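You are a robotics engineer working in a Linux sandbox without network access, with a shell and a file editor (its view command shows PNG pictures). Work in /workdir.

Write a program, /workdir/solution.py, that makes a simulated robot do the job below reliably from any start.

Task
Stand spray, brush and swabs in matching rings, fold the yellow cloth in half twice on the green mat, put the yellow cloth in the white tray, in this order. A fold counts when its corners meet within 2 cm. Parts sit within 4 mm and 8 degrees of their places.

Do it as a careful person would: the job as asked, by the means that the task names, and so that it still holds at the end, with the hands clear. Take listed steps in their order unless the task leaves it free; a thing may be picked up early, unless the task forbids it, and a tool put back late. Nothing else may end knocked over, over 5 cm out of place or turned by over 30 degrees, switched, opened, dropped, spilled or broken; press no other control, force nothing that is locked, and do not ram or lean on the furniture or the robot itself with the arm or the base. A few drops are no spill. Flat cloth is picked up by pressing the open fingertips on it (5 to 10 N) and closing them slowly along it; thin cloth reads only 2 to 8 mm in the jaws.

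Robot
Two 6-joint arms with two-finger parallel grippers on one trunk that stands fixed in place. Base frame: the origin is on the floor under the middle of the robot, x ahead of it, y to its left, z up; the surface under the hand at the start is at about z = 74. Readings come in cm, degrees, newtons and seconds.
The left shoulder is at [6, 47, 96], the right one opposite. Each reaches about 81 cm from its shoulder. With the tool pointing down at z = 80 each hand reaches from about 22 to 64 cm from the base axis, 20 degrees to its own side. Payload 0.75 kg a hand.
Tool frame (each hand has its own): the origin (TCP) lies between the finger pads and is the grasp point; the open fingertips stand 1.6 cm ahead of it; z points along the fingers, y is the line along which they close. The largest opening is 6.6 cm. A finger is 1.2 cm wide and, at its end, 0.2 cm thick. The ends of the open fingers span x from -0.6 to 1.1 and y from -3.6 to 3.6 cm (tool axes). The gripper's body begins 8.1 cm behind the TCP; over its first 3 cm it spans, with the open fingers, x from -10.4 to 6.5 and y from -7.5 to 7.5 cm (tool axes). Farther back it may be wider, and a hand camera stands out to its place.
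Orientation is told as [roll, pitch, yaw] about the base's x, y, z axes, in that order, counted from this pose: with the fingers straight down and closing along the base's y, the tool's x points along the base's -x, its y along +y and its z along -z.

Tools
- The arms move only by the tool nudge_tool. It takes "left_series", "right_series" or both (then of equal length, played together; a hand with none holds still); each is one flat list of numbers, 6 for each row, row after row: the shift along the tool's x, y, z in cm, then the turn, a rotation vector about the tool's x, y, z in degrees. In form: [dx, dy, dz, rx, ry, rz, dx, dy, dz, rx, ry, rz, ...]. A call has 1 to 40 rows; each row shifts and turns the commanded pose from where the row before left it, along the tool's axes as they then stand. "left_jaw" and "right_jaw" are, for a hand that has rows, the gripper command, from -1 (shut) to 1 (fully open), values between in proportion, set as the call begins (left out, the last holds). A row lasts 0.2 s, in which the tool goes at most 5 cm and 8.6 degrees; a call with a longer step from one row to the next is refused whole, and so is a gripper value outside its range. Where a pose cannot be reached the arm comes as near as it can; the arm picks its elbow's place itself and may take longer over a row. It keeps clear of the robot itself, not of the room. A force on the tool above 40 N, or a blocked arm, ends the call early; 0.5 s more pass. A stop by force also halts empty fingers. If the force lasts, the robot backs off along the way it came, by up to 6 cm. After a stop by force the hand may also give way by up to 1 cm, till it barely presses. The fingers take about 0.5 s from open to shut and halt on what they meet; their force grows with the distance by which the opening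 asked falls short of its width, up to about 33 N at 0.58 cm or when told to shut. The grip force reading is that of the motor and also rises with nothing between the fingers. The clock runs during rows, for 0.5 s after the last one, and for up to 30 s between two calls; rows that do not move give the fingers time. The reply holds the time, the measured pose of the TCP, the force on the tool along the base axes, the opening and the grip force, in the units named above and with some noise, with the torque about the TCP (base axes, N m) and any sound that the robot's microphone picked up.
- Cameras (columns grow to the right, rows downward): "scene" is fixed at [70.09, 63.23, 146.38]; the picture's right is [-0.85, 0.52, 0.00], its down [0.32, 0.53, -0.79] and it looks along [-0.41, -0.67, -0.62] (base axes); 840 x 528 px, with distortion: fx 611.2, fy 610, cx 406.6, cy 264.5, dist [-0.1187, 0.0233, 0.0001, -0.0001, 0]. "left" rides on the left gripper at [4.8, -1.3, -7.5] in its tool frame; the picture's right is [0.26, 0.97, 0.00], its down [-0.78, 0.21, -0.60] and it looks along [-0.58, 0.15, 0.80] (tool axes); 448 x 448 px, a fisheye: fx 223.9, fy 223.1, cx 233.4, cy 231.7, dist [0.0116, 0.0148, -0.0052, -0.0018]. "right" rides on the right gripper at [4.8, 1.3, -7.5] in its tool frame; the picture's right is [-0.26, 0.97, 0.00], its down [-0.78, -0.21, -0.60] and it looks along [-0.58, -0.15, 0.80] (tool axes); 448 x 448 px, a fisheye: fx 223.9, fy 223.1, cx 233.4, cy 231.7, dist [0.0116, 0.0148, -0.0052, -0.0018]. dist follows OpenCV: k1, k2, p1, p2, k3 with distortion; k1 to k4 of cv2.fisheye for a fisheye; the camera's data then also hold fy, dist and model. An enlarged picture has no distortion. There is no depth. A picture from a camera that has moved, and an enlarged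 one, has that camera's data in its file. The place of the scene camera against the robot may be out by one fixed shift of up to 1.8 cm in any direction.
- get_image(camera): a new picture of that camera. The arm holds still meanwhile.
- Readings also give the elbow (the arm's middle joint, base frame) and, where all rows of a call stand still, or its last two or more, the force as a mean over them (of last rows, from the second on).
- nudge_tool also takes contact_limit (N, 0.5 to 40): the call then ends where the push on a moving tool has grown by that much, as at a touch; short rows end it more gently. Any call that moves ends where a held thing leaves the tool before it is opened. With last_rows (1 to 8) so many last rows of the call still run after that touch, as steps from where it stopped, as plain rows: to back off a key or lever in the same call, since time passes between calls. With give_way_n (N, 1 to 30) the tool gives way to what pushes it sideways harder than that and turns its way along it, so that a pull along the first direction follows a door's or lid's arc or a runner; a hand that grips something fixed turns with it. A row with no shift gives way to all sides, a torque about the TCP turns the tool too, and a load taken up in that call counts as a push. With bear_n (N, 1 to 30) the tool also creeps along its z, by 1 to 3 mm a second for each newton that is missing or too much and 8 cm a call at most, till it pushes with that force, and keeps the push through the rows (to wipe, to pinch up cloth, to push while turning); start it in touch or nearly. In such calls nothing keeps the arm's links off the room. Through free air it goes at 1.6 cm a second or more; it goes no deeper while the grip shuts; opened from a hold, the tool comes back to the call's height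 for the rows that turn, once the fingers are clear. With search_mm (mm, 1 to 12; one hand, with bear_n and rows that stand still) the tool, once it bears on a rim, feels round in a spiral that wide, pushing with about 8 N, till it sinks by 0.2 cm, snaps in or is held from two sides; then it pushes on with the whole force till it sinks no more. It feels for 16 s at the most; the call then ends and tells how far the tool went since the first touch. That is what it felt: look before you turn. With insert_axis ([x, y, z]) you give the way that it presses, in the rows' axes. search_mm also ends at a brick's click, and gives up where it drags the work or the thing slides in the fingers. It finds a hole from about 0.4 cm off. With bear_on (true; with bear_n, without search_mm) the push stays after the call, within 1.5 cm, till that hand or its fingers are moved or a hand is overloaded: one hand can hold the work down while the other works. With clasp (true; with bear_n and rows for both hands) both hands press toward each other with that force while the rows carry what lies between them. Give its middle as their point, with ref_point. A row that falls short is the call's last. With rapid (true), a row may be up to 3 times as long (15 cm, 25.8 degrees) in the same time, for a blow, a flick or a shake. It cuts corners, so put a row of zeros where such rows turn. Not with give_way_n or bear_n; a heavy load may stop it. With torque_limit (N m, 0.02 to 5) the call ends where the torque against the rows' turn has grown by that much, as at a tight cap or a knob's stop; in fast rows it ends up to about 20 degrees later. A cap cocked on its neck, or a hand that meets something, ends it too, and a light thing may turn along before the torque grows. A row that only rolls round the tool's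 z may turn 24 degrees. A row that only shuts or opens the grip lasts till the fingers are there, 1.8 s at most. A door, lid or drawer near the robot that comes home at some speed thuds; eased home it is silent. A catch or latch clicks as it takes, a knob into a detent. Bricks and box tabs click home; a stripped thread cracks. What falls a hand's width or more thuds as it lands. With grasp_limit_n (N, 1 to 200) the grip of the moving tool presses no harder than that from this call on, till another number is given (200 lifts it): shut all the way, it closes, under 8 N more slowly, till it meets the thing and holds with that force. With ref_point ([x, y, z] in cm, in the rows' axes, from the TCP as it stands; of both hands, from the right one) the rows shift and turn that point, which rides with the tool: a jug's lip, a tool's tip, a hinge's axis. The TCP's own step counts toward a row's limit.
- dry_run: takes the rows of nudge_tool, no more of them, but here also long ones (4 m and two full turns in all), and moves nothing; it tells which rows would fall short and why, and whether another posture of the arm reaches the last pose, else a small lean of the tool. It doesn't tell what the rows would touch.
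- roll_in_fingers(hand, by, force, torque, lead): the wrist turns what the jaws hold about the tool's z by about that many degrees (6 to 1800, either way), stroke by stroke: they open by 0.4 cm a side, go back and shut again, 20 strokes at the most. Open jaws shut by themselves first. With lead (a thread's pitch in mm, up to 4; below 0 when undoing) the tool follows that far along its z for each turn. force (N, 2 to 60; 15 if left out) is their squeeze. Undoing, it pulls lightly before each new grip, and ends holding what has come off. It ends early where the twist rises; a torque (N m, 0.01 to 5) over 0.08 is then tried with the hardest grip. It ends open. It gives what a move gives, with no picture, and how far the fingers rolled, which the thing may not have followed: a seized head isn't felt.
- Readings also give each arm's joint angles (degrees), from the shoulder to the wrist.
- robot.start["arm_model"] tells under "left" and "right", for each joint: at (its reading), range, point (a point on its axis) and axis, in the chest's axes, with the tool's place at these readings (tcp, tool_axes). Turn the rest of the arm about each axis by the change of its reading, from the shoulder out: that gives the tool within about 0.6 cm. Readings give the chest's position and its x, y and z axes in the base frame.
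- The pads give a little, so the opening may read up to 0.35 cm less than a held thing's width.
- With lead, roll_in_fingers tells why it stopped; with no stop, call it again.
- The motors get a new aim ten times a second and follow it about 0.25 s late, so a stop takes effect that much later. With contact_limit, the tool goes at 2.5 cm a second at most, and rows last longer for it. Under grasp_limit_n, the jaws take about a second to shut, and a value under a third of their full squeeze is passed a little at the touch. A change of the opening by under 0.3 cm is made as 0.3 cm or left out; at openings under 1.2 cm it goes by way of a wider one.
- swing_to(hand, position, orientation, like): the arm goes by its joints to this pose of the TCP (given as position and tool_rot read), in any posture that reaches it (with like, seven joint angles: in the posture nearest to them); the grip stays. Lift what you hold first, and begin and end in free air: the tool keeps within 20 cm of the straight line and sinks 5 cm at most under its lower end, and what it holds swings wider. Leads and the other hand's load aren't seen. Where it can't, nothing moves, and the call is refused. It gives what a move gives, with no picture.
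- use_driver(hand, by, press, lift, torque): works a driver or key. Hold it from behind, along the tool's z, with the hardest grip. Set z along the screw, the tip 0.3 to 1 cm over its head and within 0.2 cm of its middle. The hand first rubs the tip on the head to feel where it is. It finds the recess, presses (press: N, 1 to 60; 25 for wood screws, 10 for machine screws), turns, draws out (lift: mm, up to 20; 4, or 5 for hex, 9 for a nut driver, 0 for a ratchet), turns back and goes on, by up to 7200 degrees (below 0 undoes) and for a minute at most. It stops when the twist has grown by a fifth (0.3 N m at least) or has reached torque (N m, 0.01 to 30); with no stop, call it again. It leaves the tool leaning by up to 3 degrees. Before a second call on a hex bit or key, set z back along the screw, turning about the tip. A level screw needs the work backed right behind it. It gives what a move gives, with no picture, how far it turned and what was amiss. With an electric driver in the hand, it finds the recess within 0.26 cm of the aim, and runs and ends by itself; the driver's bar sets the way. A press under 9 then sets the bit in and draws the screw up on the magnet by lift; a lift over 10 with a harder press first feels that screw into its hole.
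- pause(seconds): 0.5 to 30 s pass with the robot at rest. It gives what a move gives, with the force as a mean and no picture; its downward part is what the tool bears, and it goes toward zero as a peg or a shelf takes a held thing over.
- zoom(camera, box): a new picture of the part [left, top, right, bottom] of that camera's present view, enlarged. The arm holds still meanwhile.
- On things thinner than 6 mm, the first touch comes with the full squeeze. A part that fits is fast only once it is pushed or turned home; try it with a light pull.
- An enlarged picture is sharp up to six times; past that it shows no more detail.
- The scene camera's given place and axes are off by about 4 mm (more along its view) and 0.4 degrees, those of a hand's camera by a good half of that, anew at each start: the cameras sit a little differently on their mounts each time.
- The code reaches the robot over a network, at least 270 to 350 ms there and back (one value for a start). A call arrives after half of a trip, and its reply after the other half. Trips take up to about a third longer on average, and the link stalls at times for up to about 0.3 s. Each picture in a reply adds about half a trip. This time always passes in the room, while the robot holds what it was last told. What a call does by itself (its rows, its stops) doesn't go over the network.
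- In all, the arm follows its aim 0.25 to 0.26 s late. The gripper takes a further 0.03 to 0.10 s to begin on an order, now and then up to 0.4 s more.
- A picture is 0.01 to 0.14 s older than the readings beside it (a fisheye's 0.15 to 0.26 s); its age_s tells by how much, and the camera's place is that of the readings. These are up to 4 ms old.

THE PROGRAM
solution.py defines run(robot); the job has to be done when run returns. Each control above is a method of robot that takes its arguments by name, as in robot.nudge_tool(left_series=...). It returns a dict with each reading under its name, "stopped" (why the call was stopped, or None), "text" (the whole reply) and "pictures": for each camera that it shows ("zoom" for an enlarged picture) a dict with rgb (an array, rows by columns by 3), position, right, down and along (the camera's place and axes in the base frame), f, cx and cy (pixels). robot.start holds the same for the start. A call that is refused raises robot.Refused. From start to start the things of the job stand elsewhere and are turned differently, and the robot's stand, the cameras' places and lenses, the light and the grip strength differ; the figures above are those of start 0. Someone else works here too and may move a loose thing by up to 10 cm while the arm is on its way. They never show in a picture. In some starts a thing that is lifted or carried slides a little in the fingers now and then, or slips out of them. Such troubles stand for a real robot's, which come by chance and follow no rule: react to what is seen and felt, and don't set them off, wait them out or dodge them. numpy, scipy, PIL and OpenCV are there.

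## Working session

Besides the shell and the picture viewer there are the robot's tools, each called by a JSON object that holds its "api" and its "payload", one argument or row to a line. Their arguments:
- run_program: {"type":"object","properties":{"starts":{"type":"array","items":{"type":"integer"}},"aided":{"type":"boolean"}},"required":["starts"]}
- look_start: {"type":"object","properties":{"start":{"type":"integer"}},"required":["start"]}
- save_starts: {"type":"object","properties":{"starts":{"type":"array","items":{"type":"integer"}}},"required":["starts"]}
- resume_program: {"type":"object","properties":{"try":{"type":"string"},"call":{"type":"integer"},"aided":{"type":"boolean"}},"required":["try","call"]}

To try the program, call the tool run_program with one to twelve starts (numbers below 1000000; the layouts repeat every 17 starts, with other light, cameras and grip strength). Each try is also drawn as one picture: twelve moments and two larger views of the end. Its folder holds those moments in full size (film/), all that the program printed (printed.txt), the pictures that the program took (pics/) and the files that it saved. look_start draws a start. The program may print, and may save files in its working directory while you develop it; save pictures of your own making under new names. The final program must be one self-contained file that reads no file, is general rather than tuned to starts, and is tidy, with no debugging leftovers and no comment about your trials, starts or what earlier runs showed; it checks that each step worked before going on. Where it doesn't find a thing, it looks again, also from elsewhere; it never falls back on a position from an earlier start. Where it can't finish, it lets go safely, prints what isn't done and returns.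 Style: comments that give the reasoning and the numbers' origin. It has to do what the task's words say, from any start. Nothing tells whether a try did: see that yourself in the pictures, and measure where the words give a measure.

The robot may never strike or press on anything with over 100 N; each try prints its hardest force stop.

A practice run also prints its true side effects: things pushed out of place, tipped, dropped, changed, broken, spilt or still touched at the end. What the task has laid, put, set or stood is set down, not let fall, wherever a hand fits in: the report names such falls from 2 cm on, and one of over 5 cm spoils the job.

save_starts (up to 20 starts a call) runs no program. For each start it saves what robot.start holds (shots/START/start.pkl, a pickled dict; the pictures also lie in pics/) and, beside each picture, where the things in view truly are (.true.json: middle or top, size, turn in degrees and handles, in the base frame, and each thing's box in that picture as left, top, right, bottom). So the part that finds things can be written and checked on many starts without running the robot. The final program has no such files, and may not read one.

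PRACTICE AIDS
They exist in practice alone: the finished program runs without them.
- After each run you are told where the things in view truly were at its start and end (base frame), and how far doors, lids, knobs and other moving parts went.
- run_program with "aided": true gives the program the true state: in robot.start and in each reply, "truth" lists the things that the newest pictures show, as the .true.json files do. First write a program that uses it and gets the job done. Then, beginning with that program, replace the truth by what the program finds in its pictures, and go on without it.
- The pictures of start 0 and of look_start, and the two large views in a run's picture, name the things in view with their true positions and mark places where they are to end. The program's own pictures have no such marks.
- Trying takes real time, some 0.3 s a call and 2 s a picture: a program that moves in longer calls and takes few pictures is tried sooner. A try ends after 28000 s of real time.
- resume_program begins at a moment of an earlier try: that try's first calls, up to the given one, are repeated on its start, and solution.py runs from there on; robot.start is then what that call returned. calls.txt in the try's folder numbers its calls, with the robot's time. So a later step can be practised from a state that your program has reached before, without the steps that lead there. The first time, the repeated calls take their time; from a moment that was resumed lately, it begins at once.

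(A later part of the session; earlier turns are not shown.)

View /workdir/runs/072_start100027/film.png

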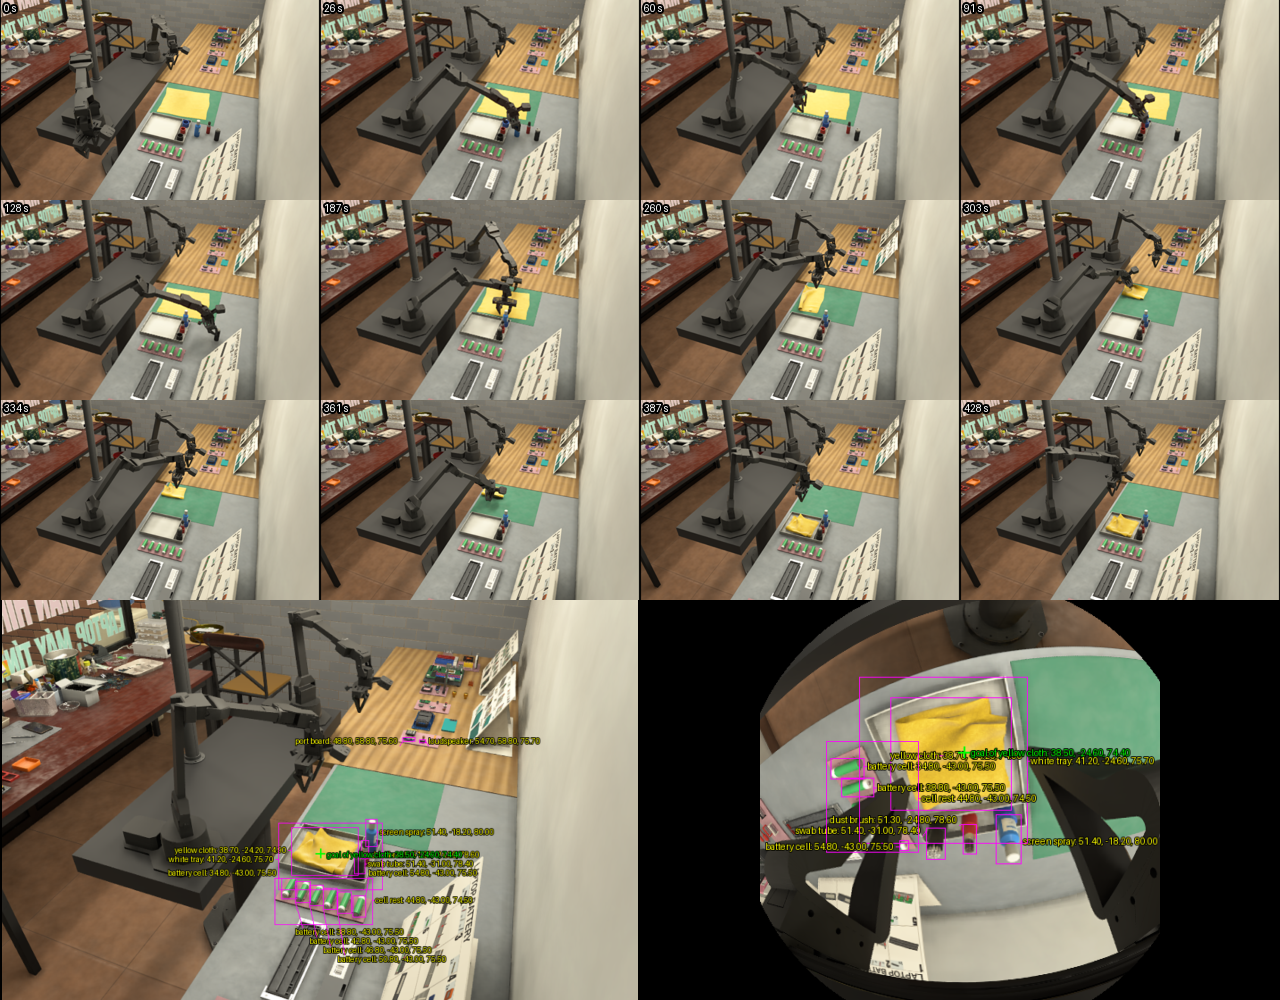

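{"api": "run_program", "payload": {
  "starts": [100039,100040,100041,100042,100043,100044,100045,100046,100047,100048,100049,100050],
  "aided": true
}}

```text
start 100039: the program ran to its end; ended at 413 s after 227 calls; force stops 0; side effects: none; picture: runs/073_start100039/film.png
truly, at the start (base frame, cm): screen spray middle [59.4, -21.9, 79.6], turned -11.0 degrees; dust brush middle [61.1, -36.8, 78.2], turned 155.0 degrees; swab tube middle [58.9, -27.8, 78.0], turned -26.0 degrees; yellow cloth middle [45.3, 7.2, 74.3], its own corners [[26.5, 21.6, 74.3], [31.0, -10.4, 74.3], [63.0, -6.6, 74.3], [58.5, 25.4, 74.3]], 100% lying open; green mat top [47.3, 8.0, 74.2], turned 90.0 degrees; white tray top [39.1, -25.0, 74.4], turned 90.0 degrees; battery cell middle [42.8, -43.0, 75.5], turned 90.0 degrees; battery cell middle [38.8, -43.0, 75.5], turned 90.0 degrees; white tray middle [41.8, -25.0, 75.7], turned -90.0 degrees; battery cell middle [46.8, -43.0, 75.5], turned -90.0 degrees; battery cell middle [34.8, -43.0, 75.5], turned -90.0 degrees; cell rest middle [44.8, -43.0, 74.5], turned -90.0 degrees; battery cell middle [50.8, -43.0, 75.5], turned -90.0 degrees; battery cell middle [54.8, -43.0, 75.5], turned 90.0 degrees; lower battery shell middle [44.8, -64.0, 74.6], turned -90.0 degrees; upper battery shell middle [56.3, -64.0, 74.7], turned -90.0 degrees
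truly, at the end (base frame, cm): screen spray middle [52.0, -18.6, 80.0], turned 52.0 degrees; dust brush middle [52.1, -25.3, 78.6], turned -171.0 degrees; swab tube middle [52.0, -31.3, 78.4], turned -50.0 degrees; yellow cloth middle [38.4, -24.9, 74.8], its own corners [[46.2, -16.8, 74.5], [46.2, -17.6, 75.0], [46.2, -17.4, 74.8], [45.1, -16.5, 74.7]], 27% lying open; green mat top [47.3, 8.0, 74.2], turned 90.0 degrees; white tray top [39.2, -24.9, 74.4], turned 90.0 degrees; white tray middle [41.9, -24.9, 75.7], turned -90.0 degrees; battery cell middle [34.8, -43.0, 75.5], turned -90.0 degrees; battery cell middle [38.8, -43.0, 75.5], turned 90.0 degrees; battery cell middle [42.8, -43.0, 75.5], turned 90.0 degrees; cell rest middle [44.8, -43.0, 74.5], turned -90.0 degrees; battery cell middle [46.8, -43.0, 75.5], turned -90.0 degrees; port board middle [48.8, 58.8, 75.6], turned -90.0 degrees; battery cell middle [50.8, -43.0, 75.5], turned -90.0 degrees; battery cell middle [54.8, -43.0, 75.5], turned 90.0 degrees; loudspeaker middle [54.7, 58.8, 75.7], turned -90.0 degrees
The job is done.

start 100040: the program ran to its end; ended at 430 s after 245 calls; force stops 0; side effects: none; picture: runs/073_start100040/film.png
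truly, at the start (base frame, cm): screen spray middle [67.5, -30.7, 79.6], turned 66.0 degrees; dust brush middle [62.2, -31.6, 78.2], turned 88.0 degrees; swab tube middle [62.9, -17.7, 78.0], turned 175.0 degrees; yellow cloth middle [49.0, 7.6, 74.3], its own corners [[30.0, 21.7, 74.3], [34.9, -10.2, 74.3], [66.9, -6.0, 74.3], [62.0, 26.0, 74.3]], 100% lying open; green mat top [47.3, 8.0, 74.2], turned 90.0 degrees; white tray top [39.1, -25.0, 74.4], turned 90.0 degrees; white tray middle [41.8, -25.0, 75.7], turned -90.0 degrees; battery cell middle [38.8, -43.0, 75.5], turned 90.0 degrees; battery cell middle [42.8, -43.0, 75.5], turned 90.0 degrees; battery cell middle [34.8, -43.0, 75.5], turned -90.0 degrees; battery cell middle [46.8, -43.0, 75.5], turned -90.0 degrees; cell rest middle [44.8, -43.0, 74.5], turned -90.0 degrees; battery cell middle [50.8, -43.0, 75.5], turned -90.0 degrees; battery cell middle [54.8, -43.0, 75.5], turned 90.0 degrees; lower battery shell middle [44.8, -64.0, 74.6], turned -90.0 degrees; upper battery shell middle [56.3, -64.0, 74.7], turned -90.0 degrees
truly, at the end (base frame, cm): screen spray middle [52.0, -18.8, 80.0], turned 96.0 degrees; dust brush middle [51.9, -25.2, 78.6], turned 118.0 degrees; swab tube middle [51.8, -31.5, 78.4], turned 175.0 degrees; yellow cloth middle [38.9, -24.9, 74.9], its own corners [[46.8, -17.6, 74.5], [46.2, -17.1, 75.0], [47.7, -17.2, 74.6], [45.7, -17.5, 74.7]], 28% lying open; green mat top [47.3, 8.0, 74.2], turned 90.0 degrees; white tray top [39.0, -25.0, 74.4], turned 90.0 degrees; white tray middle [41.7, -25.0, 75.7], turned -90.0 degrees; battery cell middle [34.8, -43.0, 75.5], turned -90.0 degrees; battery cell middle [38.8, -43.0, 75.5], turned 90.0 degrees; battery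 cell middle [42.8, -43.0, 75.5], turned 90.0 degrees; cell rest middle [44.8, -43.0, 74.5], turned -90.0 degrees; battery cell middle [46.8, -43.0, 75.5], turned -90.0 degrees; port board middle [48.8, 58.8, 75.6], turned -90.0 degrees; battery cell middle [50.8, -43.0, 75.5], turned -90.0 degrees; battery cell middle [54.8, -43.0, 75.5], turned 90.0 degrees; loudspeaker middle [54.7, 58.8, 75.7], turned -90.0 degrees
The job is done.

start 100041: the program ran to its end; ended at 432 s after 241 calls; force stops 0; side effects: none; picture: runs/073_start100041/film.png
truly, at the start (base frame, cm): screen spray middle [66.5, -18.6, 79.6], turned 165.0 degrees; dust brush middle [65.7, -30.4, 78.2], turned -76.0 degrees; swab tube middle [60.9, -41.2, 78.0], turned 7.0 degrees; yellow cloth middle [45.7, 5.7, 74.3], its own corners [[27.6, 21.0, 74.3], [30.5, -11.2, 74.3], [62.7, -9.0, 74.3], [59.8, 23.2, 74.3]], 100% lying open; green mat top [47.3, 8.0, 74.2], turned 90.0 degrees; white tray top [39.1, -25.0, 74.4], turned 90.0 degrees; battery cell middle [42.8, -43.0, 75.5], turned 90.0 degrees; battery cell middle [38.8, -43.0, 75.5], turned 90.0 degrees; battery cell middle [46.8, -43.0, 75.5], turned -90.0 degrees; battery cell middle [34.8, -43.0, 75.5], turned -90.0 degrees; battery cell middle [50.8, -43.0, 75.5], turned -90.0 degrees; cell rest middle [44.8, -43.0, 74.5], turned -90.0 degrees; battery cell middle [54.8, -43.0, 75.5], turned 90.0 degrees; white tray middle [41.8, -25.0, 75.7], turned -90.0 degrees; lower battery shell middle [44.8, -64.0, 74.6], turned -90.0 degrees; upper battery shell middle [56.3, -64.0, 74.7], turned -90.0 degrees
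truly, at the end (base frame, cm): screen spray middle [51.9, -18.6, 80.0], turned 171.0 degrees; dust brush middle [51.9, -25.2, 78.6], turned -46.0 degrees; swab tube middle [51.9, -31.5, 78.4], turned 45.0 degrees; yellow cloth middle [38.3, -24.8, 74.9], its own corners [[46.2, -17.2, 74.5], [46.0, -17.2, 74.9], [45.4, -15.8, 74.8], [45.2, -17.3, 74.6]], 27% lying open; green mat top [47.3, 8.0, 74.2], turned 90.0 degrees; white tray top [39.1, -25.0, 74.4], turned 90.0 degrees; white tray middle [41.8, -25.0, 75.7], turned -90.0 degrees; battery cell middle [34.8, -43.0, 75.5], turned -90.0 degrees; battery cell middle [38.8, -43.0, 75.5], turned 90.0 degrees; battery cell middle [42.8, -43.0, 75.5], turned 90.0 degrees; cell rest middle [44.8, -43.0, 74.5], turned -90.0 degrees; battery cell middle [46.8, -43.0, 75.5], turned -90.0 degrees; port board middle [48.8, 58.8, 75.6], turned -90.0 degrees; battery cell middle [50.8, -43.0, 75.5], turned -90.0 degrees; battery cell middle [54.8, -43.0, 75.5], turned 90.0 degrees; loudspeaker middle [54.7, 58.8, 75.7], turned -90.0 degrees
The job is done.

start 100042: the program ran to its end; ended at 418 s after 238 calls; force stops 0; side effects: none; picture: runs/073_start100042/film.png
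truly, at the start (base frame, cm): screen spray middle [63.2, -22.1, 79.6], turned 116.0 degrees; dust brush middle [67.5, -30.3, 78.2], turned -115.0 degrees; swab tube middle [58.9, -28.6, 78.0], turned 77.0 degrees; yellow cloth middle [46.5, 6.3, 74.3], its own corners [[28.2, 21.4, 74.3], [31.5, -10.8, 74.3], [63.7, -8.1, 74.3], [60.4, 24.0, 74.3]], 100% lying open; green mat top [47.3, 8.0, 74.2], turned 90.0 degrees; white tray top [39.1, -25.0, 74.4], turned 90.0 degrees; minus contact middle [35.6, -83.1, 75.5], turned -90.0 degrees; bridge contact middle [42.2, -83.1, 75.5], turned -90.0 degrees; contact rest middle [44.8, -85.5, 74.5], turned -90.0 degrees; white tray middle [41.8, -25.0, 75.7], turned -90.0 degrees; lower battery shell middle [44.8, -64.0, 74.6], turned -90.0 degrees
truly, at the end (base frame, cm): screen spray middle [52.2, -18.7, 80.0], turned 123.0 degrees; dust brush middle [52.1, -25.3, 78.6], turned -92.0 degrees; swab tube middle [52.1, -31.5, 78.4], turned 68.0 degrees; yellow cloth middle [38.9, -24.9, 74.9], its own corners [[47.1, -18.3, 74.5], [47.6, -18.6, 75.0], [47.6, -17.3, 74.9], [47.1, -18.4, 74.6]], 27% lying open; green mat top [47.3, 8.0, 74.2], turned 90.0 degrees; white tray top [39.3, -24.9, 74.4], turned 89.0 degrees; white tray middle [42.0, -25.0, 75.7], turned -91.0 degrees; battery cell middle [34.8, -43.0, 75.5], turned -90.0 degrees; battery cell middle [38.8, -43.0, 75.5], turned 90.0 degrees; battery cell middle [42.8, -43.0, 75.5], turned 90.0 degrees; cell rest middle [44.8, -43.0, 74.5], turned -90.0 degrees; battery cell middle [46.8, -43.0, 75.5], turned -90.0 degrees; port board middle [48.8, 58.8, 75.6], turned -90.0 degrees; battery cell middle [50.8, -43.0, 75.5], turned -90.0 degrees; battery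 cell middle [54.8, -43.0, 75.5], turned 90.0 degrees; loudspeaker middle [54.7, 58.8, 75.7], turned -90.0 degrees
The job is done.

start 100043: the program ran to its end; ended at 417 s after 225 calls; force stops 0; side effects: none; picture: runs/073_start100043/film.png
truly, at the start (base frame, cm): screen spray middle [65.6, -42.1, 79.6], turned 99.0 degrees; dust brush middle [62.4, -29.7, 78.2], turned -149.0 degrees; swab tube middle [59.4, -42.3, 78.0], turned 51.0 degrees; yellow cloth middle [46.4, 0.3, 74.3], its own corners [[29.2, 16.6, 74.3], [30.3, -15.7, 74.3], [62.6, -15.3, 74.3], [61.5, 17.0, 74.3]], 100% lying open; green mat top [47.3, -2.0, 74.2], turned 90.0 degrees; white tray top [39.1, -35.0, 74.4], turned 90.0 degrees; white tray middle [41.8, -35.0, 75.7], turned -90.0 degrees; battery cell middle [34.8, -53.0, 75.5], turned -90.0 degrees; battery cell middle [38.8, -53.0, 75.5], turned 90.0 degrees; battery cell middle [42.8, -53.0, 75.5], turned 90.0 degrees; battery cell middle [46.8, -53.0, 75.5], turned -90.0 degrees; cell rest middle [44.8, -53.0, 74.5], turned -90.0 degrees; battery cell middle [50.8, -53.0, 75.5], turned -90.0 degrees; battery cell middle [54.8, -53.0, 75.5], turned 90.0 degrees
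truly, at the end (base frame, cm): screen spray middle [51.9, -28.7, 80.0], turned 128.0 degrees; dust brush middle [52.0, -35.1, 78.6], turned -128.0 degrees; swab tube middle [51.8, -41.4, 78.4], turned 87.0 degrees; yellow cloth middle [38.2, -35.1, 74.8], its own corners [[46.2, -27.2, 74.5], [46.5, -28.2, 74.9], [46.2, -27.4, 74.8], [45.2, -27.2, 74.7]], 27% lying open; green mat top [47.3, -2.0, 74.2], turned 90.0 degrees; white tray top [39.1, -35.0, 74.4], turned 90.0 degrees; white tray middle [41.8, -35.0, 75.7], turned -90.0 degrees; battery cell middle [34.8, -53.0, 75.5], turned -90.0 degrees; battery cell middle [38.8, -53.0, 75.5], turned 90.0 degrees; battery cell middle [42.8, -53.0, 75.5], turned 90.0 degrees; cell rest middle [44.8, -53.0, 74.5], turned -90.0 degrees; battery cell middle [46.8, -53.0, 75.5], turned -90.0 degrees; port board middle [48.8, 48.8, 75.6], turned -90.0 degrees; battery cell middle [50.8, -53.0, 75.5], turned -90.0 degrees; battery cell middle [54.8, -53.0, 75.5], turned 90.0 degrees; loudspeaker middle [54.7, 48.8, 75.7], turned -90.0 degrees
The job is done.

start 100044: the program ran to its end; ended at 420 s after 229 calls; force stops 0; side effects: none; picture: runs/073_start100044/film.png
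truly, at the start (base frame, cm): screen spray middle [60.2, -24.7, 79.6], turned 162.0 degrees; dust brush middle [66.1, -20.2, 78.2], turned 82.0 degrees; swab tube middle [71.7, -24.4, 78.0], turned -24.0 degrees; yellow cloth middle [45.5, 6.0, 74.3], its own corners [[27.3, 21.2, 74.3], [30.4, -11.0, 74.3], [62.6, -8.6, 74.3], [59.5, 23.6, 74.3]], 100% lying open; green mat top [47.3, 8.0, 74.2], turned 90.0 degrees; white tray top [39.1, -25.0, 74.4], turned 90.0 degrees; battery cell middle [42.8, -43.0, 75.5], turned 90.0 degrees; battery cell middle [46.8, -43.0, 75.5], turned -90.0 degrees; battery cell middle [38.8, -43.0, 75.5], turned 90.0 degrees; battery cell middle [50.8, -43.0, 75.5], turned -90.0 degrees; white tray middle [41.8, -25.0, 75.7], turned -90.0 degrees; cell rest middle [44.8, -43.0, 74.5], turned -90.0 degrees; battery cell middle [34.8, -43.0, 75.5], turned -90.0 degrees; battery cell middle [54.8, -43.0, 75.5], turned 90.0 degrees; lower battery shell middle [44.8, -64.0, 74.6], turned -90.0 degrees; upper battery shell middle [56.3, -64.0, 74.7], turned -90.0 degrees
truly, at the end (base frame, cm): screen spray middle [52.0, -18.7, 80.0], turned 171.0 degrees; dust brush middle [52.0, -25.2, 78.6], turned 103.0 degrees; swab tube middle [52.1, -31.5, 78.4], turned -2.0 degrees; yellow cloth middle [38.7, -24.9, 74.9], its own corners [[46.7, -16.9, 74.5], [46.6, -17.9, 74.9], [46.4, -17.1, 74.9], [46.1, -17.0, 74.7]], 26% lying open; green mat top [47.3, 8.0, 74.2], turned 90.0 degrees; white tray top [39.1, -25.0, 74.4], turned 90.0 degrees; white tray middle [41.8, -25.0, 75.7], turned -90.0 degrees; battery cell middle [34.8, -43.0, 75.5], turned -90.0 degrees; battery cell middle [38.8, -43.0, 75.5], turned 90.0 degrees; battery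 cell middle [42.8, -43.0, 75.5], turned 90.0 degrees; cell rest middle [44.8, -43.0, 74.5], turned -90.0 degrees; battery cell middle [46.8, -43.0, 75.5], turned -90.0 degrees; port board middle [48.8, 58.8, 75.6], turned -90.0 degrees; battery cell middle [50.8, -43.0, 75.5], turned -90.0 degrees; loudspeaker middle [54.7, 58.8, 75.7], turned -90.0 degrees; battery cell middle [54.8, -43.0, 75.5], turned 90.0 degrees
The job is done.

start 100045: the program ran to its end; ended at 444 s after 247 calls; force stops 0; side effects: none; picture: runs/073_start100045/film.png
truly, at the start (base frame, cm): screen spray middle [61.4, -45.0, 79.6], turned 40.0 degrees; dust brush middle [69.0, -16.5, 78.2], turned 88.0 degrees; swab tube middle [67.9, -31.0, 78.0], turned -88.0 degrees; yellow cloth middle [46.0, 7.0, 74.3], its own corners [[27.6, 22.0, 74.3], [31.1, -10.2, 74.3], [63.3, -7.4, 74.3], [59.8, 24.8, 74.3]], 100% lying open; green mat top [47.3, 8.0, 74.2], turned 90.0 degrees; white tray top [39.1, -25.0, 74.4], turned 90.0 degrees; minus contact middle [35.6, -83.1, 75.5], turned -90.0 degrees; bridge contact middle [42.2, -83.1, 75.5], turned -90.0 degrees; contact rest middle [44.8, -85.5, 74.5], turned -90.0 degrees; lower battery shell middle [44.8, -64.0, 74.6], turned -90.0 degrees; white tray middle [41.8, -25.0, 75.7], turned -90.0 degrees; upper battery shell middle [56.3, -64.0, 74.7], turned -90.0 degrees; battery cell middle [34.8, -43.0, 75.5], turned -90.0 degrees; battery cell middle [38.8, -43.0, 75.5], turned 90.0 degrees; battery cell middle [42.8, -43.0, 75.5], turned 90.0 degrees
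truly, at the end (base frame, cm): screen spray middle [52.1, -18.6, 80.0], turned 69.0 degrees; dust brush middle [52.0, -25.3, 78.6], turned 112.0 degrees; swab tube middle [51.9, -31.4, 78.4], turned -63.0 degrees; yellow cloth middle [39.0, -24.7, 74.9], its own corners [[46.9, -17.4, 74.5], [47.4, -17.7, 74.9], [47.2, -16.7, 74.8], [46.4, -17.5, 74.7]], 27% lying open; green mat top [47.3, 8.0, 74.2], turned 90.0 degrees; white tray top [39.2, -24.9, 74.4], turned 89.0 degrees; white tray middle [41.9, -25.0, 75.7], turned -91.0 degrees; battery cell middle [34.8, -43.0, 75.5], turned -90.0 degrees; battery cell middle [38.8, -43.0, 75.5], turned 90.0 degrees; battery cell middle [42.8, -43.0, 75.5], turned 90.0 degrees; cell rest middle [44.8, -43.0, 74.5], turned -90.0 degrees; battery cell middle [46.8, -43.0, 75.5], turned -90.0 degrees; port board middle [48.8, 58.8, 75.6], turned -90.0 degrees; battery cell middle [50.8, -43.0, 75.5], turned -90.0 degrees; loudspeaker middle [54.7, 58.8, 75.7], turned -90.0 degrees; battery cell middle [54.8, -43.0, 75.5], turned 90.0 degrees
The job is done.

start 100046: the program ran to its end; ended at 411 s after 227 calls; force stops 0; side effects: none; picture: runs/073_start100046/film.png
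truly, at the start (base frame, cm): screen spray middle [67.2, -24.4, 79.6], turned -13.0 degrees; dust brush middle [61.3, -25.4, 78.2], turned -84.0 degrees; swab tube middle [62.6, -31.8, 78.0], turned 173.0 degrees; yellow cloth middle [46.0, 10.0, 74.3], its own corners [[29.6, 26.9, 74.3], [29.3, -5.4, 74.3], [61.6, -6.2, 74.3], [61.8, 26.1, 74.3]], 100% lying open; green mat top [47.3, 8.0, 74.2], turned 90.0 degrees; white tray top [39.1, -25.0, 74.4], turned 90.0 degrees; white tray middle [41.8, -25.0, 75.7], turned -90.0 degrees; battery cell middle [42.8, -43.0, 75.5], turned 90.0 degrees; battery cell middle [38.8, -43.0, 75.5], turned 90.0 degrees; battery cell middle [46.8, -43.0, 75.5], turned -90.0 degrees; battery cell middle [34.8, -43.0, 75.5], turned -90.0 degrees; cell rest middle [44.8, -43.0, 74.5], turned -90.0 degrees; battery cell middle [50.8, -43.0, 75.5], turned -90.0 degrees; battery cell middle [54.8, -43.0, 75.5], turned 90.0 degrees
truly, at the end (base frame, cm): screen spray middle [52.0, -18.6, 80.0], turned 20.0 degrees; dust brush middle [51.9, -25.2, 78.6], turned -39.0 degrees; swab tube middle [52.0, -31.5, 78.4], turned -160.0 degrees; yellow cloth middle [38.8, -25.7, 74.9], its own corners [[47.0, -18.1, 74.5], [47.2, -19.4, 74.9], [47.1, -18.6, 74.9], [46.5, -18.1, 74.7]], 26% lying open; green mat top [47.3, 8.0, 74.2], turned 90.0 degrees; white tray top [39.1, -25.0, 74.4], turned 90.0 degrees; white tray middle [41.8, -25.0, 75.7], turned -90.0 degrees; battery cell middle [34.8, -43.0, 75.5], turned -90.0 degrees; battery cell middle [38.8, -43.0, 75.5], turned 90.0 degrees; battery cell middle [42.8, -43.0, 75.5], turned 90.0 degrees; cell rest middle [44.8, -43.0, 74.5], turned -90.0 degrees; battery cell middle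 [46.8, -43.0, 75.5], turned -90.0 degrees; port board middle [48.8, 58.8, 75.6], turned -90.0 degrees; battery cell middle [50.8, -43.0, 75.5], turned -90.0 degrees; battery cell middle [54.8, -43.0, 75.5], turned 90.0 degrees; loudspeaker middle [54.7, 58.8, 75.7], turned -90.0 degrees
The job is done.

start 100047: the program ran to its end; ended at 419 s after 241 calls; force stops 0; side effects: none; picture: runs/073_start100047/film.png
truly, at the start (base frame, cm): screen spray middle [71.4, -23.9, 79.6], turned 0.0 degrees; dust brush middle [58.7, -35.9, 78.2], turned -178.0 degrees; swab tube middle [58.8, -26.3, 78.0], turned -145.0 degrees; yellow cloth middle [50.5, -1.5, 74.3], its own corners [[31.9, 13.1, 74.3], [35.9, -18.9, 74.3], [68.0, -15.5, 74.3], [64.0, 16.5, 74.3]], 100% lying open; green mat top [47.3, -2.0, 74.2], turned 90.0 degrees; white tray top [39.1, -35.0, 74.4], turned 90.0 degrees; battery cell middle [38.8, -53.0, 75.5], turned 90.0 degrees; battery cell middle [34.8, -53.0, 75.5], turned -90.0 degrees; battery cell middle [42.8, -53.0, 75.5], turned 90.0 degrees; white tray middle [41.8, -35.0, 75.7], turned -90.0 degrees; battery cell middle [46.8, -53.0, 75.5], turned -90.0 degrees; cell rest middle [44.8, -53.0, 74.5], turned -90.0 degrees; battery cell middle [50.8, -53.0, 75.5], turned -90.0 degrees; battery cell middle [54.8, -53.0, 75.5], turned 90.0 degrees; lower battery shell middle [44.8, -74.0, 74.6], turned -90.0 degrees
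truly, at the end (base frame, cm): screen spray middle [51.9, -28.6, 80.0], turned -22.0 degrees; dust brush middle [52.0, -35.2, 78.6], turned -160.0 degrees; swab tube middle [51.9, -41.4, 78.4], turned 161.0 degrees; yellow cloth middle [38.9, -35.1, 74.9], its own corners [[47.2, -27.5, 74.5], [47.3, -28.6, 74.9], [47.1, -27.7, 74.8], [46.5, -27.8, 74.7]], 26% lying open; green mat top [47.3, -2.0, 74.2], turned 90.0 degrees; white tray top [39.1, -35.0, 74.4], turned 90.0 degrees; white tray middle [41.8, -35.0, 75.7], turned -90.0 degrees; battery cell middle [34.8, -53.0, 75.5], turned -90.0 degrees; battery cell middle [38.8, -53.0, 75.5], turned 90.0 degrees; battery cell middle [42.8, -53.0, 75.5], turned 90.0 degrees; cell rest middle [44.8, -53.0, 74.5], turned -90.0 degrees; battery cell middle [46.8, -53.0, 75.5], turned -90.0 degrees; port board middle [48.8, 48.8, 75.6], turned -90.0 degrees; battery cell middle [50.8, -53.0, 75.5], turned -90.0 degrees; battery cell middle [54.8, -53.0, 75.5], turned 90.0 degrees; loudspeaker middle [54.7, 48.8, 75.7], turned -90.0 degrees
The job is done.

start 100048: the program ran to its end; ended at 427 s after 228 calls; force stops 0; side effects: none; picture: runs/073_start100048/film.png
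truly, at the start (base frame, cm): screen spray middle [63.0, -22.0, 79.6], turned 85.0 degrees; dust brush middle [58.3, -20.8, 78.2], turned 3.0 degrees; swab tube middle [67.3, -28.1, 78.0], turned 127.0 degrees; yellow cloth middle [45.0, 7.6, 74.3], its own corners [[26.8, 22.7, 74.3], [30.0, -9.4, 74.3], [62.2, -6.9, 74.3], [58.9, 25.3, 74.3]], 100% lying open; green mat top [47.3, 8.0, 74.2], turned 90.0 degrees; white tray top [39.1, -25.0, 74.4], turned 90.0 degrees; battery cell middle [38.8, -43.0, 75.5], turned 90.0 degrees; battery cell middle [42.8, -43.0, 75.5], turned 90.0 degrees; battery cell middle [34.8, -43.0, 75.5], turned -90.0 degrees; white tray middle [41.8, -25.0, 75.7], turned -90.0 degrees; battery cell middle [46.8, -43.0, 75.5], turned -90.0 degrees; cell rest middle [44.8, -43.0, 74.5], turned -90.0 degrees; battery cell middle [50.8, -43.0, 75.5], turned -90.0 degrees; battery cell middle [54.8, -43.0, 75.5], turned 90.0 degrees; lower battery shell middle [44.8, -64.0, 74.6], turned -90.0 degrees; upper battery shell middle [56.3, -64.0, 74.7], turned -90.0 degrees
truly, at the end (base frame, cm): screen spray middle [52.1, -18.6, 80.0], turned 128.0 degrees; dust brush middle [51.9, -25.1, 78.6], turned -49.0 degrees; swab tube middle [52.0, -31.3, 78.4], turned 155.0 degrees; yellow cloth middle [38.4, -25.8, 74.8], its own corners [[46.1, -17.7, 74.5], [46.5, -18.9, 75.0], [46.5, -18.2, 74.8], [45.3, -17.7, 74.7]], 27% lying open; green mat top [47.3, 8.0, 74.2], turned 90.0 degrees; white tray top [39.1, -25.0, 74.4], turned 90.0 degrees; white tray middle [41.8, -25.0, 75.7], turned -90.0 degrees; battery cell middle [34.8, -43.0, 75.5], turned -90.0 degrees; battery cell middle [38.8, -43.0, 75.5], turned 90.0 degrees; battery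 cell middle [42.8, -43.0, 75.5], turned 90.0 degrees; cell rest middle [44.8, -43.0, 74.5], turned -90.0 degrees; battery cell middle [46.8, -43.0, 75.5], turned -90.0 degrees; port board middle [48.8, 58.8, 75.6], turned -90.0 degrees; battery cell middle [50.8, -43.0, 75.5], turned -90.0 degrees; loudspeaker middle [54.7, 58.8, 75.7], turned -90.0 degrees; battery cell middle [54.8, -43.0, 75.5], turned 90.0 degrees
The job is done.

start 100049: the program ran to its end; ended at 413 s after 232 calls; force stops 0; side effects: none; picture: runs/073_start100049/film.png
truly, at the start (base frame, cm): screen spray middle [63.7, -40.5, 79.6], turned -136.0 degrees; dust brush middle [59.7, -25.6, 78.2], turned -145.0 degrees; swab tube middle [68.8, -22.5, 78.0], turned -136.0 degrees; yellow cloth middle [47.5, 6.2, 74.3], its own corners [[29.7, 21.9, 74.3], [32.0, -10.4, 74.3], [64.2, -8.8, 74.3], [62.0, 23.4, 74.3]], 100% lying open; green mat top [47.3, 3.0, 74.2], turned 90.0 degrees; white tray top [39.1, -30.0, 74.4], turned 90.0 degrees; white tray middle [41.8, -30.0, 75.7], turned -90.0 degrees; battery cell middle [38.8, -48.0, 75.5], turned 90.0 degrees; battery cell middle [34.8, -48.0, 75.5], turned -90.0 degrees; battery cell middle [42.8, -48.0, 75.5], turned 90.0 degrees; battery cell middle [46.8, -48.0, 75.5], turned -90.0 degrees; cell rest middle [44.8, -48.0, 74.5], turned -90.0 degrees; battery cell middle [50.8, -48.0, 75.5], turned -90.0 degrees; battery cell middle [54.8, -48.0, 75.5], turned 90.0 degrees; lower battery shell middle [44.8, -69.0, 74.6], turned -90.0 degrees
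truly, at the end (base frame, cm): screen spray middle [51.9, -23.6, 80.0], turned -116.0 degrees; dust brush middle [52.0, -30.3, 78.6], turned 175.0 degrees; swab tube middle [52.1, -36.4, 78.4], turned -119.0 degrees; yellow cloth middle [39.1, -29.8, 74.8], its own corners [[46.8, -21.6, 74.5], [47.5, -23.4, 74.9], [47.0, -22.2, 74.8], [46.3, -21.6, 74.7]], 27% lying open; green mat top [47.3, 3.0, 74.2], turned 90.0 degrees; white tray top [39.1, -30.0, 74.4], turned 90.0 degrees; white tray middle [41.8, -30.0, 75.7], turned -90.0 degrees; battery cell middle [34.8, -48.0, 75.5], turned -90.0 degrees; battery cell middle [38.8, -48.0, 75.5], turned 90.0 degrees; battery cell middle [42.8, -48.0, 75.5], turned 90.0 degrees; cell rest middle [44.8, -48.0, 74.5], turned -90.0 degrees; battery cell middle [46.8, -48.0, 75.5], turned -90.0 degrees; port board middle [48.8, 53.8, 75.6], turned -90.0 degrees; battery cell middle [50.8, -48.0, 75.5], turned -90.0 degrees; battery cell middle [54.8, -48.0, 75.5], turned 90.0 degrees; loudspeaker middle [54.7, 53.8, 75.7], turned -90.0 degrees
The job is done.

start 100050: the program ran to its end; ended at 713 s after 393 calls; force stops 0; side effects: none; picture: runs/073_start100050/film.png
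truly, at the start (base frame, cm): screen spray middle [72.9, -24.1, 79.6], turned 88.0 degrees; dust brush middle [60.4, -28.3, 78.2], turned -36.0 degrees; swab tube middle [61.7, -41.7, 78.0], turned 133.0 degrees; yellow cloth middle [48.7, -3.0, 74.3], its own corners [[29.2, 10.5, 74.3], [35.2, -21.3, 74.3], [67.0, -16.0, 74.3], [61.1, 15.8, 74.3]], 100% lying open; green mat top [47.3, -2.0, 74.2], turned 90.0 degrees; white tray top [39.1, -35.0, 74.4], turned 90.0 degrees; white tray middle [41.8, -35.0, 75.7], turned -90.0 degrees; battery cell middle [38.8, -53.0, 75.5], turned 90.0 degrees; battery cell middle [42.8, -53.0, 75.5], turned 90.0 degrees; battery cell middle [34.8, -53.0, 75.5], turned -90.0 degrees; battery cell middle [46.8, -53.0, 75.5], turned -90.0 degrees; cell rest middle [44.8, -53.0, 74.5], turned -90.0 degrees; battery cell middle [50.8, -53.0, 75.5], turned -90.0 degrees; battery cell middle [54.8, -53.0, 75.5], turned 90.0 degrees
truly, at the end (base frame, cm): screen spray middle [51.9, -28.4, 80.0], turned 33.0 degrees; dust brush middle [51.9, -35.1, 78.6], turned -72.0 degrees; swab tube middle [51.9, -41.4, 78.4], turned 169.0 degrees; yellow cloth middle [38.0, -35.1, 74.8], its own corners [[45.8, -27.0, 74.5], [46.0, -28.6, 75.3], [45.6, -27.0, 75.0], [45.0, -26.9, 74.7]], 27% lying open; green mat top [47.3, -2.0, 74.2], turned 90.0 degrees; white tray top [39.1, -35.0, 74.4], turned 90.0 degrees; white tray middle [41.8, -35.0, 75.7], turned -90.0 degrees; battery cell middle [34.8, -53.0, 75.5], turned -90.0 degrees; battery cell middle [38.8, -53.0, 75.5], turned 90.0 degrees; battery cell middle [42.8, -53.0, 75.5], turned 90.0 degrees; cell rest middle [44.8, -53.0, 74.5], turned -90.0 degrees; battery cell middle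 [46.8, -53.0, 75.5], turned -90.0 degrees; port board middle [48.8, 48.8, 75.6], turned -90.0 degrees; battery cell middle [50.8, -53.0, 75.5], turned -90.0 degrees; battery cell middle [54.8, -53.0, 75.5], turned 90.0 degrees; loudspeaker middle [54.7, 48.8, 75.7], turned -90.0 degrees
The job is done.
```

```bash
cd /workdir; python3 dev/sum.py 073; cat dev/s5.py; grep -hE "GRIPPED|TRAY a" runs/073_*/out.txt | cut -c1-120
```

```text
100039 l0.07 r0.44 | q-2.6/-3.5>0.1,-0.4/0.4,0.2 n1 | S1.8:0.0,-0.1 | M 1.7 1.7 E1 | G 1.7 T 1.6 1.6  
100040 l0.06 r0.34 | q-2.5/-4.7>0.2,-0.6/0.4,0.1 n2 | S1.8:0.0,-0.1 | M 2.0 1.9 E1 | G 1.8 T 2.0 2.0  
100041 l-0.26 r0.15 | q-2.7/-2.8>-0.2,-0.3/-0.1,0.1 n1 | S1.8:-0.1,0.0 | M 1.8 1.7 E2 | G 1.8 T 1.6 1.6  
100042 l0.01 r-0.09 | q-5.4/-2.2>-0.4,0.2/0.1,0.1 n1 | S1.8:-0.0,-0.2 | M 1.3 1.2 E1 | G 1.3 T 1.3 1.3  
100043 l-0.0 r0.01 | q-2.6/-2.7>-0.4,-0.1/-0.2,0.1 n1 | S1.8:-0.1,-0.0 | M 1.8 1.7 E1 | G 1.8 T 1.7 1.7  
100044 l0.01 r0.19 | q-2.8/-2.6>-0.2,-0.2/0.0,0.3 n1 | S1.8:0.0,0.0 | M 0.9 1.0 E1 | G 1.2 T 1.1 1.1  
100045 l0.11 r-0.02 | q-5.5/-2.6>-0.3,-0.2/-0.1,-0.0 n1 | S1.8:0.0,-0.2 | M 1.7 1.2 E1 | G 1.2 T 1.1 1.1  
100046 l0.09 r0.07 | q-5.4/-2.7>-0.4,0.0/0.2,-0.0 n1 | S1.8:-0.0,-0.2 | M 1.2 0.9 E1 | G 1.3 T 1.5 1.5  
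100047 l0.11 r0.05 | q-2.6/-2.6>-0.4,-0.1/-0.0,0.1 n1 | S1.8:0.0,-0.2 | M 1.1 1.0 E1 | G 1.4 T 1.2 1.2  
100048 l0.02 r-0.23 | q-2.7/-2.7>0.0,-0.4/0.1,0.1 n1 | S1.8:0.0,-0.2 | M 1.4 1.4 E1 | G 1.8 T 1.7 1.7  
100049 l0.16 r0.2 | q-5.6/-2.4>-0.2,-0.3/0.2,0.2 n1 | S1.8:-0.0,-0.2 | M 1.3 1.3 E1 | G 2.3 T 2.2 2.2  
100050 l0.11 r0.15 | q-2.6/-2.7>-0.1,-0.5/0.1,-0.0 n2 | S1.8:-0.0,-0.1 | M 1.2 1.2 E1 | G 1.4 T 2.1 2.1 reach 
import glob,re,sys,numpy as np
for r in sys.argv[1:]:
  for d in sorted(glob.glob(f'runs/{r}_start*'),key=lambda d:int(d.split('start')[1])):
    T=open(d+'/out.txt').read(); arr=lambda s:np.array(s.split(),float)
    if 'GRIPPED' not in T: continue
    pre=T.split('GRIPPED')[0]
    L=[arr(x) for x in re.findall(r'lips \w+ \[([^\]]*)\]',pre)]
    a,b,m=re.findall(r'TOP a \[([^\]]*)\] b \[([^\]]*)\].*max (\S+)',pre)[-1]; a,b=arr(a),arr(b)
    A,B,M=re.findall(r'TRAY a \[([^\]]*)\] b \[([^\]]*)\].*max (\S+)',T)[-1]; A,B=arr(A),arr(B)
    print(d[-6:],'L',L[-2],'R',L[-1],'c2-c1 %.1f %.1f'%(a[1]-a[2],b[1]-b[2]),'c1',a[2],b[2],m,'| tray c3 %.1f %.1f c2 %.1f %.1f c1 %.1f %.1f'%(A[0],B[0],A[1],B[1],A[2],B[2]),M)
#199 t=347 GRIPPED a [ 0.3 -0.4 -1. ] b [-1.   0.2  0.1] z [0.3 0.5] max 1.7 c0 [44.  23.1 74.3]
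#207 t=368 TRAY a [ 0.3 -0.6 -0.8] b [-1.1  0.   0. ] z [0.3 0.5] max 1.6 c0 [ 46.2 -16.8  74.5]
#217 t=363 GRIPPED a [0.4 0.7 0.5] b [-1.1  0.7 -1. ] z [0.1 0.5] max 1.8 c0 [43.7 22.9 74.3]
#225 t=385 TRAY a [0.1 0.4 0.5] b [-1.1  0.9 -0.6] z [0.1 0.5] max 2.0 c0 [ 46.8 -17.6  74.5]
#213 t=365 GRIPPED a [ 0.3  1.5 -0. ] b [-1.  -0.9 -0.5] z [0.2 0.4] max 1.8 c0 [44.3 22.8 74.3]
#221 t=387 TRAY a [-0.1  1.4  0. ] b [-1.  -0.8 -0.2] z [0.3 0.4] max 1.6 c0 [ 46.2 -17.2  74.5]
#210 t=353 GRIPPED a [-0.3  0.5 -0.8] b [0.  0.3 0.3] z [0.5 0.5] max 1.3 c0 [45.1 22.3 74.3]
#218 t=374 TRAY a [-0.1  1.  -0.3] b [0.  0.5 0.5] z [0.4 0.5] max 1.3 c0 [ 47.1 -18.3  74.5]
#197 t=349 GRIPPED a [ 0.1  0.  -1.2] b [-1.   0.   0.3] z [0.4 0.4] max 1.8 c0 [44.3 15.5 74.3]
#205 t=371 TRAY a [-0.  -0.2 -1. ] b [-1.   0.   0.3] z [0.3 0.4] max 1.7 c0 [ 46.2 -27.2  74.5]
#201 t=352 GRIPPED a [-0.1 -0.1 -1.1] b [-0.5  0.   0.1] z [0.3 0.5] max 1.2 c0 [43.8 23.  74.3]
#209 t=375 TRAY a [-0.1 -0.2 -1. ] b [-0.6 -0.3 -0.1] z [0.4 0.4] max 1.1 c0 [ 46.7 -16.9  74.5]
#219 t=379 GRIPPED a [-0.2  0.4 -0.8] b [-0.6  0.1  0.2] z [0.3 0.4] max 1.2 c0 [45.1 22.4 74.3]
#227 t=401 TRAY a [-0.1  0.7 -0.3] b [-0.5  0.3  0.5] z [0.3 0.4] max 1.1 c0 [ 46.9 -17.4  74.5]
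#199 t=341 GRIPPED a [-0.1 -0.3 -1.2] b [-0.5  0.1 -0.1] z [0.4 0.5] max 1.3 c0 [45.6 22.  74.3]
#207 t=367 TRAY a [-0.  -0.5 -1.3] b [-0.5  0.1  0.2] z [0.4 0.4] max 1.5 c0 [ 47.  -18.1  74.5]
#213 t=363 GRIPPED a [-0.3 -0.3 -1.3] b [-0.5 -0.  -0. ] z [0.3 0.5] max 1.4 c0 [43.5 15.2 74.3]
#221 t=384 TRAY a [-0.3 -0.2 -1.1] b [-0.7 -0.1  0.1] z [0.3 0.4] max 1.2 c0 [ 47.2 -27.5  74.5]
#200 t=359 GRIPPED a [-0.1 -0.6 -1.5] b [-0.7  0.6  0.4] z [0.3 0.4] max 1.8 c0 [44.1 23.  74.3]
#208 t=382 TRAY a [ 0.  -0.5 -1.2] b [-0.8  0.4  0.4] z [0.3 0.5] max 1.7 c0 [ 46.1 -17.7  74.5]
#200 t=348 GRIPPED a [-0.1 -0.7 -2.2] b [-0.5  0.1  0.7] z [0.3 0.4] max 2.3 c0 [45.5 18.  74.3]
#208 t=370 TRAY a [-0.  -0.6 -1.8] b [-0.5  0.2  0.7] z [0.3 0.4] max 2.2 c0 [ 46.8 -21.6  74.5]
#365 t=644 GRIPPED a [-0.  -0.1 -1. ] b [-0.7 -0.2  0. ] z [0.4 0.9] max 1.4 c0 [44.3 15.1 74.3]
#373 t=666 TRAY a [ 0.1  0.  -1.6] b [-0.8 -0.2  0.2] z [0.5 0.8] max 2.1 c0 [ 45.8 -27.   74.5]
```

```bash
cd /workdir; grep -vE "locate|tray |found|fits|  ring|see |survey" runs/073_start100050/out.txt | cut -c1-150 | sed -n 20,110p
```

```text
#68 t=120 held spray 0.95 change [-0.01 -0.06  0.06] [-0.01 -0.08  0.01] ([72.3, -24.1, 86.4], 0)
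#69 t=122    text: None ['right hand out of reach, approached as far as the arm can: row 1 (row 1: joint 2 at its end (1 is at the shoulder); short by
#71 t=126    text: None ['right hand out of reach, approached as far as the arm can: row 1 (row 1: joint 2 at its end (1 is at the shoulder); short by
#76 t=134 plan spray [ 1.8 -8.8 37.   1.1  6.1]
#83 t=147 gripped r [ 71.78 -24.4   80.31] [  0.4 -37.1  -9.1] gap 3.07 lag [ 0.1  -0.1   0.54] F [3.1, 2.5, 2.6]
#83 t=147 carry 16.0 0 -3 room 3.0
#84 t=149    text: None ['right hand out of reach, approached as far as the arm can: row 8 (row 8: the arm is stretched; short by 0.5 cm and 0.0 degre
#86 t=149 held spray 0.95 change [ 0.03 -0.09 -0.06] [-0.03  0.16  0.02] ([71.7, -24.6, 93.1], 0)
#92 t=154 held spray 0.92 change [-0.1  -0.05 -0.12] [-0.01 -0.05  0.  ] ([71.6, -25.0, 90.4], 2)
#98 t=165 held spray 0.95 change [-0.05  0.07 -0.04] [-0.02  0.07  0.02] ([71.3, -25.0, 93.4], 0)
#104 t=175 held spray 0.95 change [ 0.12 -0.01  0.07] [-0.03  0.12  0.02] ([71.2, -24.9, 93.4], 0)
#110 t=186 held spray 0.92 change [-0.03 -0.    0.15] [-0.01  0.01  0.01] ([71.4, -24.8, 93.5], 1)
#116 t=196 held spray 0.95 change [ 0.06 -0.04  0.03] [-0.01 -0.02  0.01] ([71.3, -24.9, 93.0], 0)
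#122 t=206 held spray 0.97 change [-0.12 -0.03 -0.22] [-0.01  0.02  0.01] ([71.2, -25.1, 92.5], 1)
#128 t=216 held spray 0.95 change [0.02 0.1  0.01] [-0.01  0.05  0.01] ([71.1, -24.9, 93.1], 0)
#132 t=226 carry 7.0 0 19 room 1.0
#133 t=236 PUT BACK
#135 t=236 held spray 0.89 change [ 0.06 -0.08  0.12] [-0.03 -0.02  0.02] ([71.8, -24.6, 86.1], 0)
#143 t=252 plan spray [ 2.1 47.1 43.   1.1  4. ]
#150 t=265 gripped r [ 72.46 -23.77  80.2 ] [ -0.3 -43.   47.4] gap 3.07 lag [0.09 0.2  0.6 ] F [-7.7, -1.0, 2.9]
#150 t=265 carry 16.0 0 -3 room 3.1
#153 t=270 held spray 0.92 change [ 0.04  0.15 -0.2 ] [-0.05 -0.01  0.04] ([51.8, -28.6, 95.3], 0)
#159 t=281 ENTER spray [0. 0.] [-0.05  0.02  2.39] [0.4, -0.7, 1.1]
#161 t=285 HOME [-0.01  0.08 -0.01] [-7.0, -5.0, 5.3]
#166 t=294 RESULT spray 0.6 ([51.9, -28.4, 80.0], 0) ([41.8, -34.9, 75.7], 0)
#168 t=300 RESULT spray 0.6 ([51.9, -28.4, 80.0], 0) ([41.8, -34.9, 75.7], 0)
#171 t=308 plan brush [ 1.4 82.3 25.   1.1  6.3]
#178 t=322 gripped r [ 60.43 -27.47  78.94] [  0.2 -25.2  82.1] gap 2.08 lag [0.16 0.06 0.05] F [-7.1, -1.7, 1.4]
#178 t=322 carry 8.5 0 45 room 2.6
#181 t=327 held brush 1.0 change [ 0.12 -0.04 -0.33] [-0.05 -0.04  0.02] ([51.7, -35.5, 86.7], 1)
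#187 t=336 ENTER brush [0. 0.] [ 0.35 -0.12  2.85] [0.2, -1.9, 9.1]
#190 t=338 held brush 1.0 change [-0.07 -0.03 -0.05] [-0.07  0.07  0.03] ([52.0, -35.4, 84.1], 1)
#196 t=347 ENTER brush [0. 0.] [ 0.05 -0.03  2.42] [2.0, -0.1, 2.5]
#198 t=350 HOME [ 0.05 -0.    0.09] [2.1, 0.8, 1.8]
#203 t=359 RESULT brush 0.53 ([51.9, -35.1, 78.6], 0) ([41.8, -34.9, 75.7], 0)
#205 t=364 RESULT brush 0.6 ([51.9, -35.1, 78.6], 0) ([41.8, -34.9, 75.7], 0)
#208 t=369 plan swabs [ 3.2  5.3 25.   1.1  4.4]
#215 t=385 gripped r [ 61.98 -41.52  79.47] [ -0.4 -25.4   5.7] gap 2.67 lag [ 0.04  0.1  -0.  ] F [-2.0, -0.5, 1.4]
#215 t=385 carry 8.5 0 42 room 2.6
#218 t=390 held swabs 1.0 change [ 0.14 -0.04 -0.28] [-0.19  0.5   0.09] ([51.4, -41.9, 86.4], 0)
#224 t=399 ENTER swabs [0. 0.] [ 0.05 -0.03  2.35] [2.5, 0.6, 1.8]
#226 t=403 HOME [ 0.05 -0.05 -0.17] [1.4, 0.7, 2.9]
#231 t=412 RESULT swabs 1.0 ([51.9, -41.4, 78.4], 0) ([41.8, -34.9, 75.7], 0)
#233 t=416 RESULT swabs 1.0 ([51.9, -41.4, 78.4], 0) ([41.8, -34.9, 75.7], 0)
#237 t=421 SEE 1 [33.34 32.98] [48.09 -2.7 ] 9.5
#237 t=421   stance left 1.3 27.6 0
#237 t=421   stance right 1.3 2.1 0
#240 t=429   stance left 1.3 27.6 0
#240 t=429   stance right 1.3 2.1 0
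#242 t=436   touch left 0 [ 0.12 -0.02  0.07] [2.8, -0.5, 9.5]
#242 t=436   touch right 0 [ 0.14  0.06 -0.05] [-3.7, -3.3, 11.9]
#245 t=447 NIP left 4.4 0.11 0.26
#245 t=447 NIP right 4.4 0.15 0.79
#248 t=460 LAID [0.26, 0.53]
#257 t=474 SEE 2 [17.2  33.24] [35.74 -1.55] -0.5
#261 t=478   lips left [-1.2 -2.6] [ 0.7  2.5  1.9 -2.6]
#265 t=482   lips right [-1.3 -2.7] [-0.   2.7  1.4 -5.5]
#265 t=482 DRAG1 l[1.2 2.8] r[1.2 2.7]
#265 t=482   stroke left 0 0 28.8
#265 t=482   stroke right 0 0 9.3
#270 t=495   touch left 0 [ 0.07  0.08 -0.16] [0.6, -0.5, 8.4]
#270 t=495   touch right 0 [ 0.24 -0.23 -0.23] [-1.1, -0.9, 10.8]
#271 t=497   dragged [-0.5 -0.3] [-0.5 -0.2]
#272 t=498   dragged [-0.1 -0.2] [0.  0.1]
#273 t=499   dragged [0.1 0. ] [0.  0.1]
#278 t=504 SEE 2 [16.2 32.4] [36.24 -1.35] 0.0
#282 t=509   lips left [-0.1 -0.5] [-0.   0.1 -0.6 -0.4]
#286 t=513   lips right [-0.1 -0.1] [ 0.3  0.8 -1.8 -3.7]
#286 t=513 DRAG1 l[0.1 0. ] r[0.1 0.9]
#286 t=513   stroke left 0 0 29.5
#286 t=513   stroke right 0 0 9.1
#291 t=526   touch left 0 [-0.03 -0.09 -0.09] [0.9, 0.2, 6.8]
#291 t=526   touch right 0 [ 0.02 -0.15 -0.16] [1.1, 0.6, 10.0]
#292 t=527   dragged [ 0.  -0.1] [-0.6  0. ]
#293 t=528   dragged [ 0. -0.] [-0.   0.1]
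#298 t=533 SEE 2 [16.53 32.73] [36.34 -1.4 ] -0.5
#302 t=538   lips left [-0.1 -0.5] [-0.   0.1 -0.7 -0.5]
#306 t=542   lips right [ 0.1 -0. ] [ 0.1  0.2 -0.1 -0.4]
#312 t=552   rim [ 0.05 -0.05]
#314 t=558   touch right -24 [0.43 0.06 0.03] [-4.3, -5.6, 8.0]
#320 t=567 PINCHED -24 0.23 d 2.1
#321 t=567 SHEAR (1.8, 2, 32, 4) [-0.  -0.1] [-0.1 -0.1] [ 0.1 -0. ]
#325 t=579 TOP a [-0.1 -3.4 -4.3] b [-0.5  3.2  3.2] z [0.3 0.6] max 5.6 c0 [44.3 15.1 74.3]
#325 t=579   top [-4.3  3.3  0.1 -0. ]
#328 t=582 TOP a [-0.1 -1.3 -2.1] b [-0.6  2.   2. ] z [0.2 0.6] max 3.3 c0 [44.3 15.1 74.3]
#328 t=582   top [-2.2  2.1  0.1 -0.1]
#331 t=586 TOP a [-0.  -0.2 -1. ] b [-0.7  0.5  0.6] z [0.4 0.8] max 1.7 c0 [44.3 15.1 74.3]
#331 t=586   top [-1.2  0.6  0.1 -0.1]
#334 t=589 TOP a [-0.   0.1 -0.7] b [-0.7 -0.3 -0.1] z [0.5 0.9] max 1.2 c0 [44.3 15.1 74.3]
#334 t=589   top [-0.8 -0.1  0.1 -0.1]
#345 t=607 TOP a [-0.   0.1 -0.7] b [-0.7 -0.2  0. ] z [0.4 0.9] max 1.2 c0 [44.3 15.1 74.3]
```

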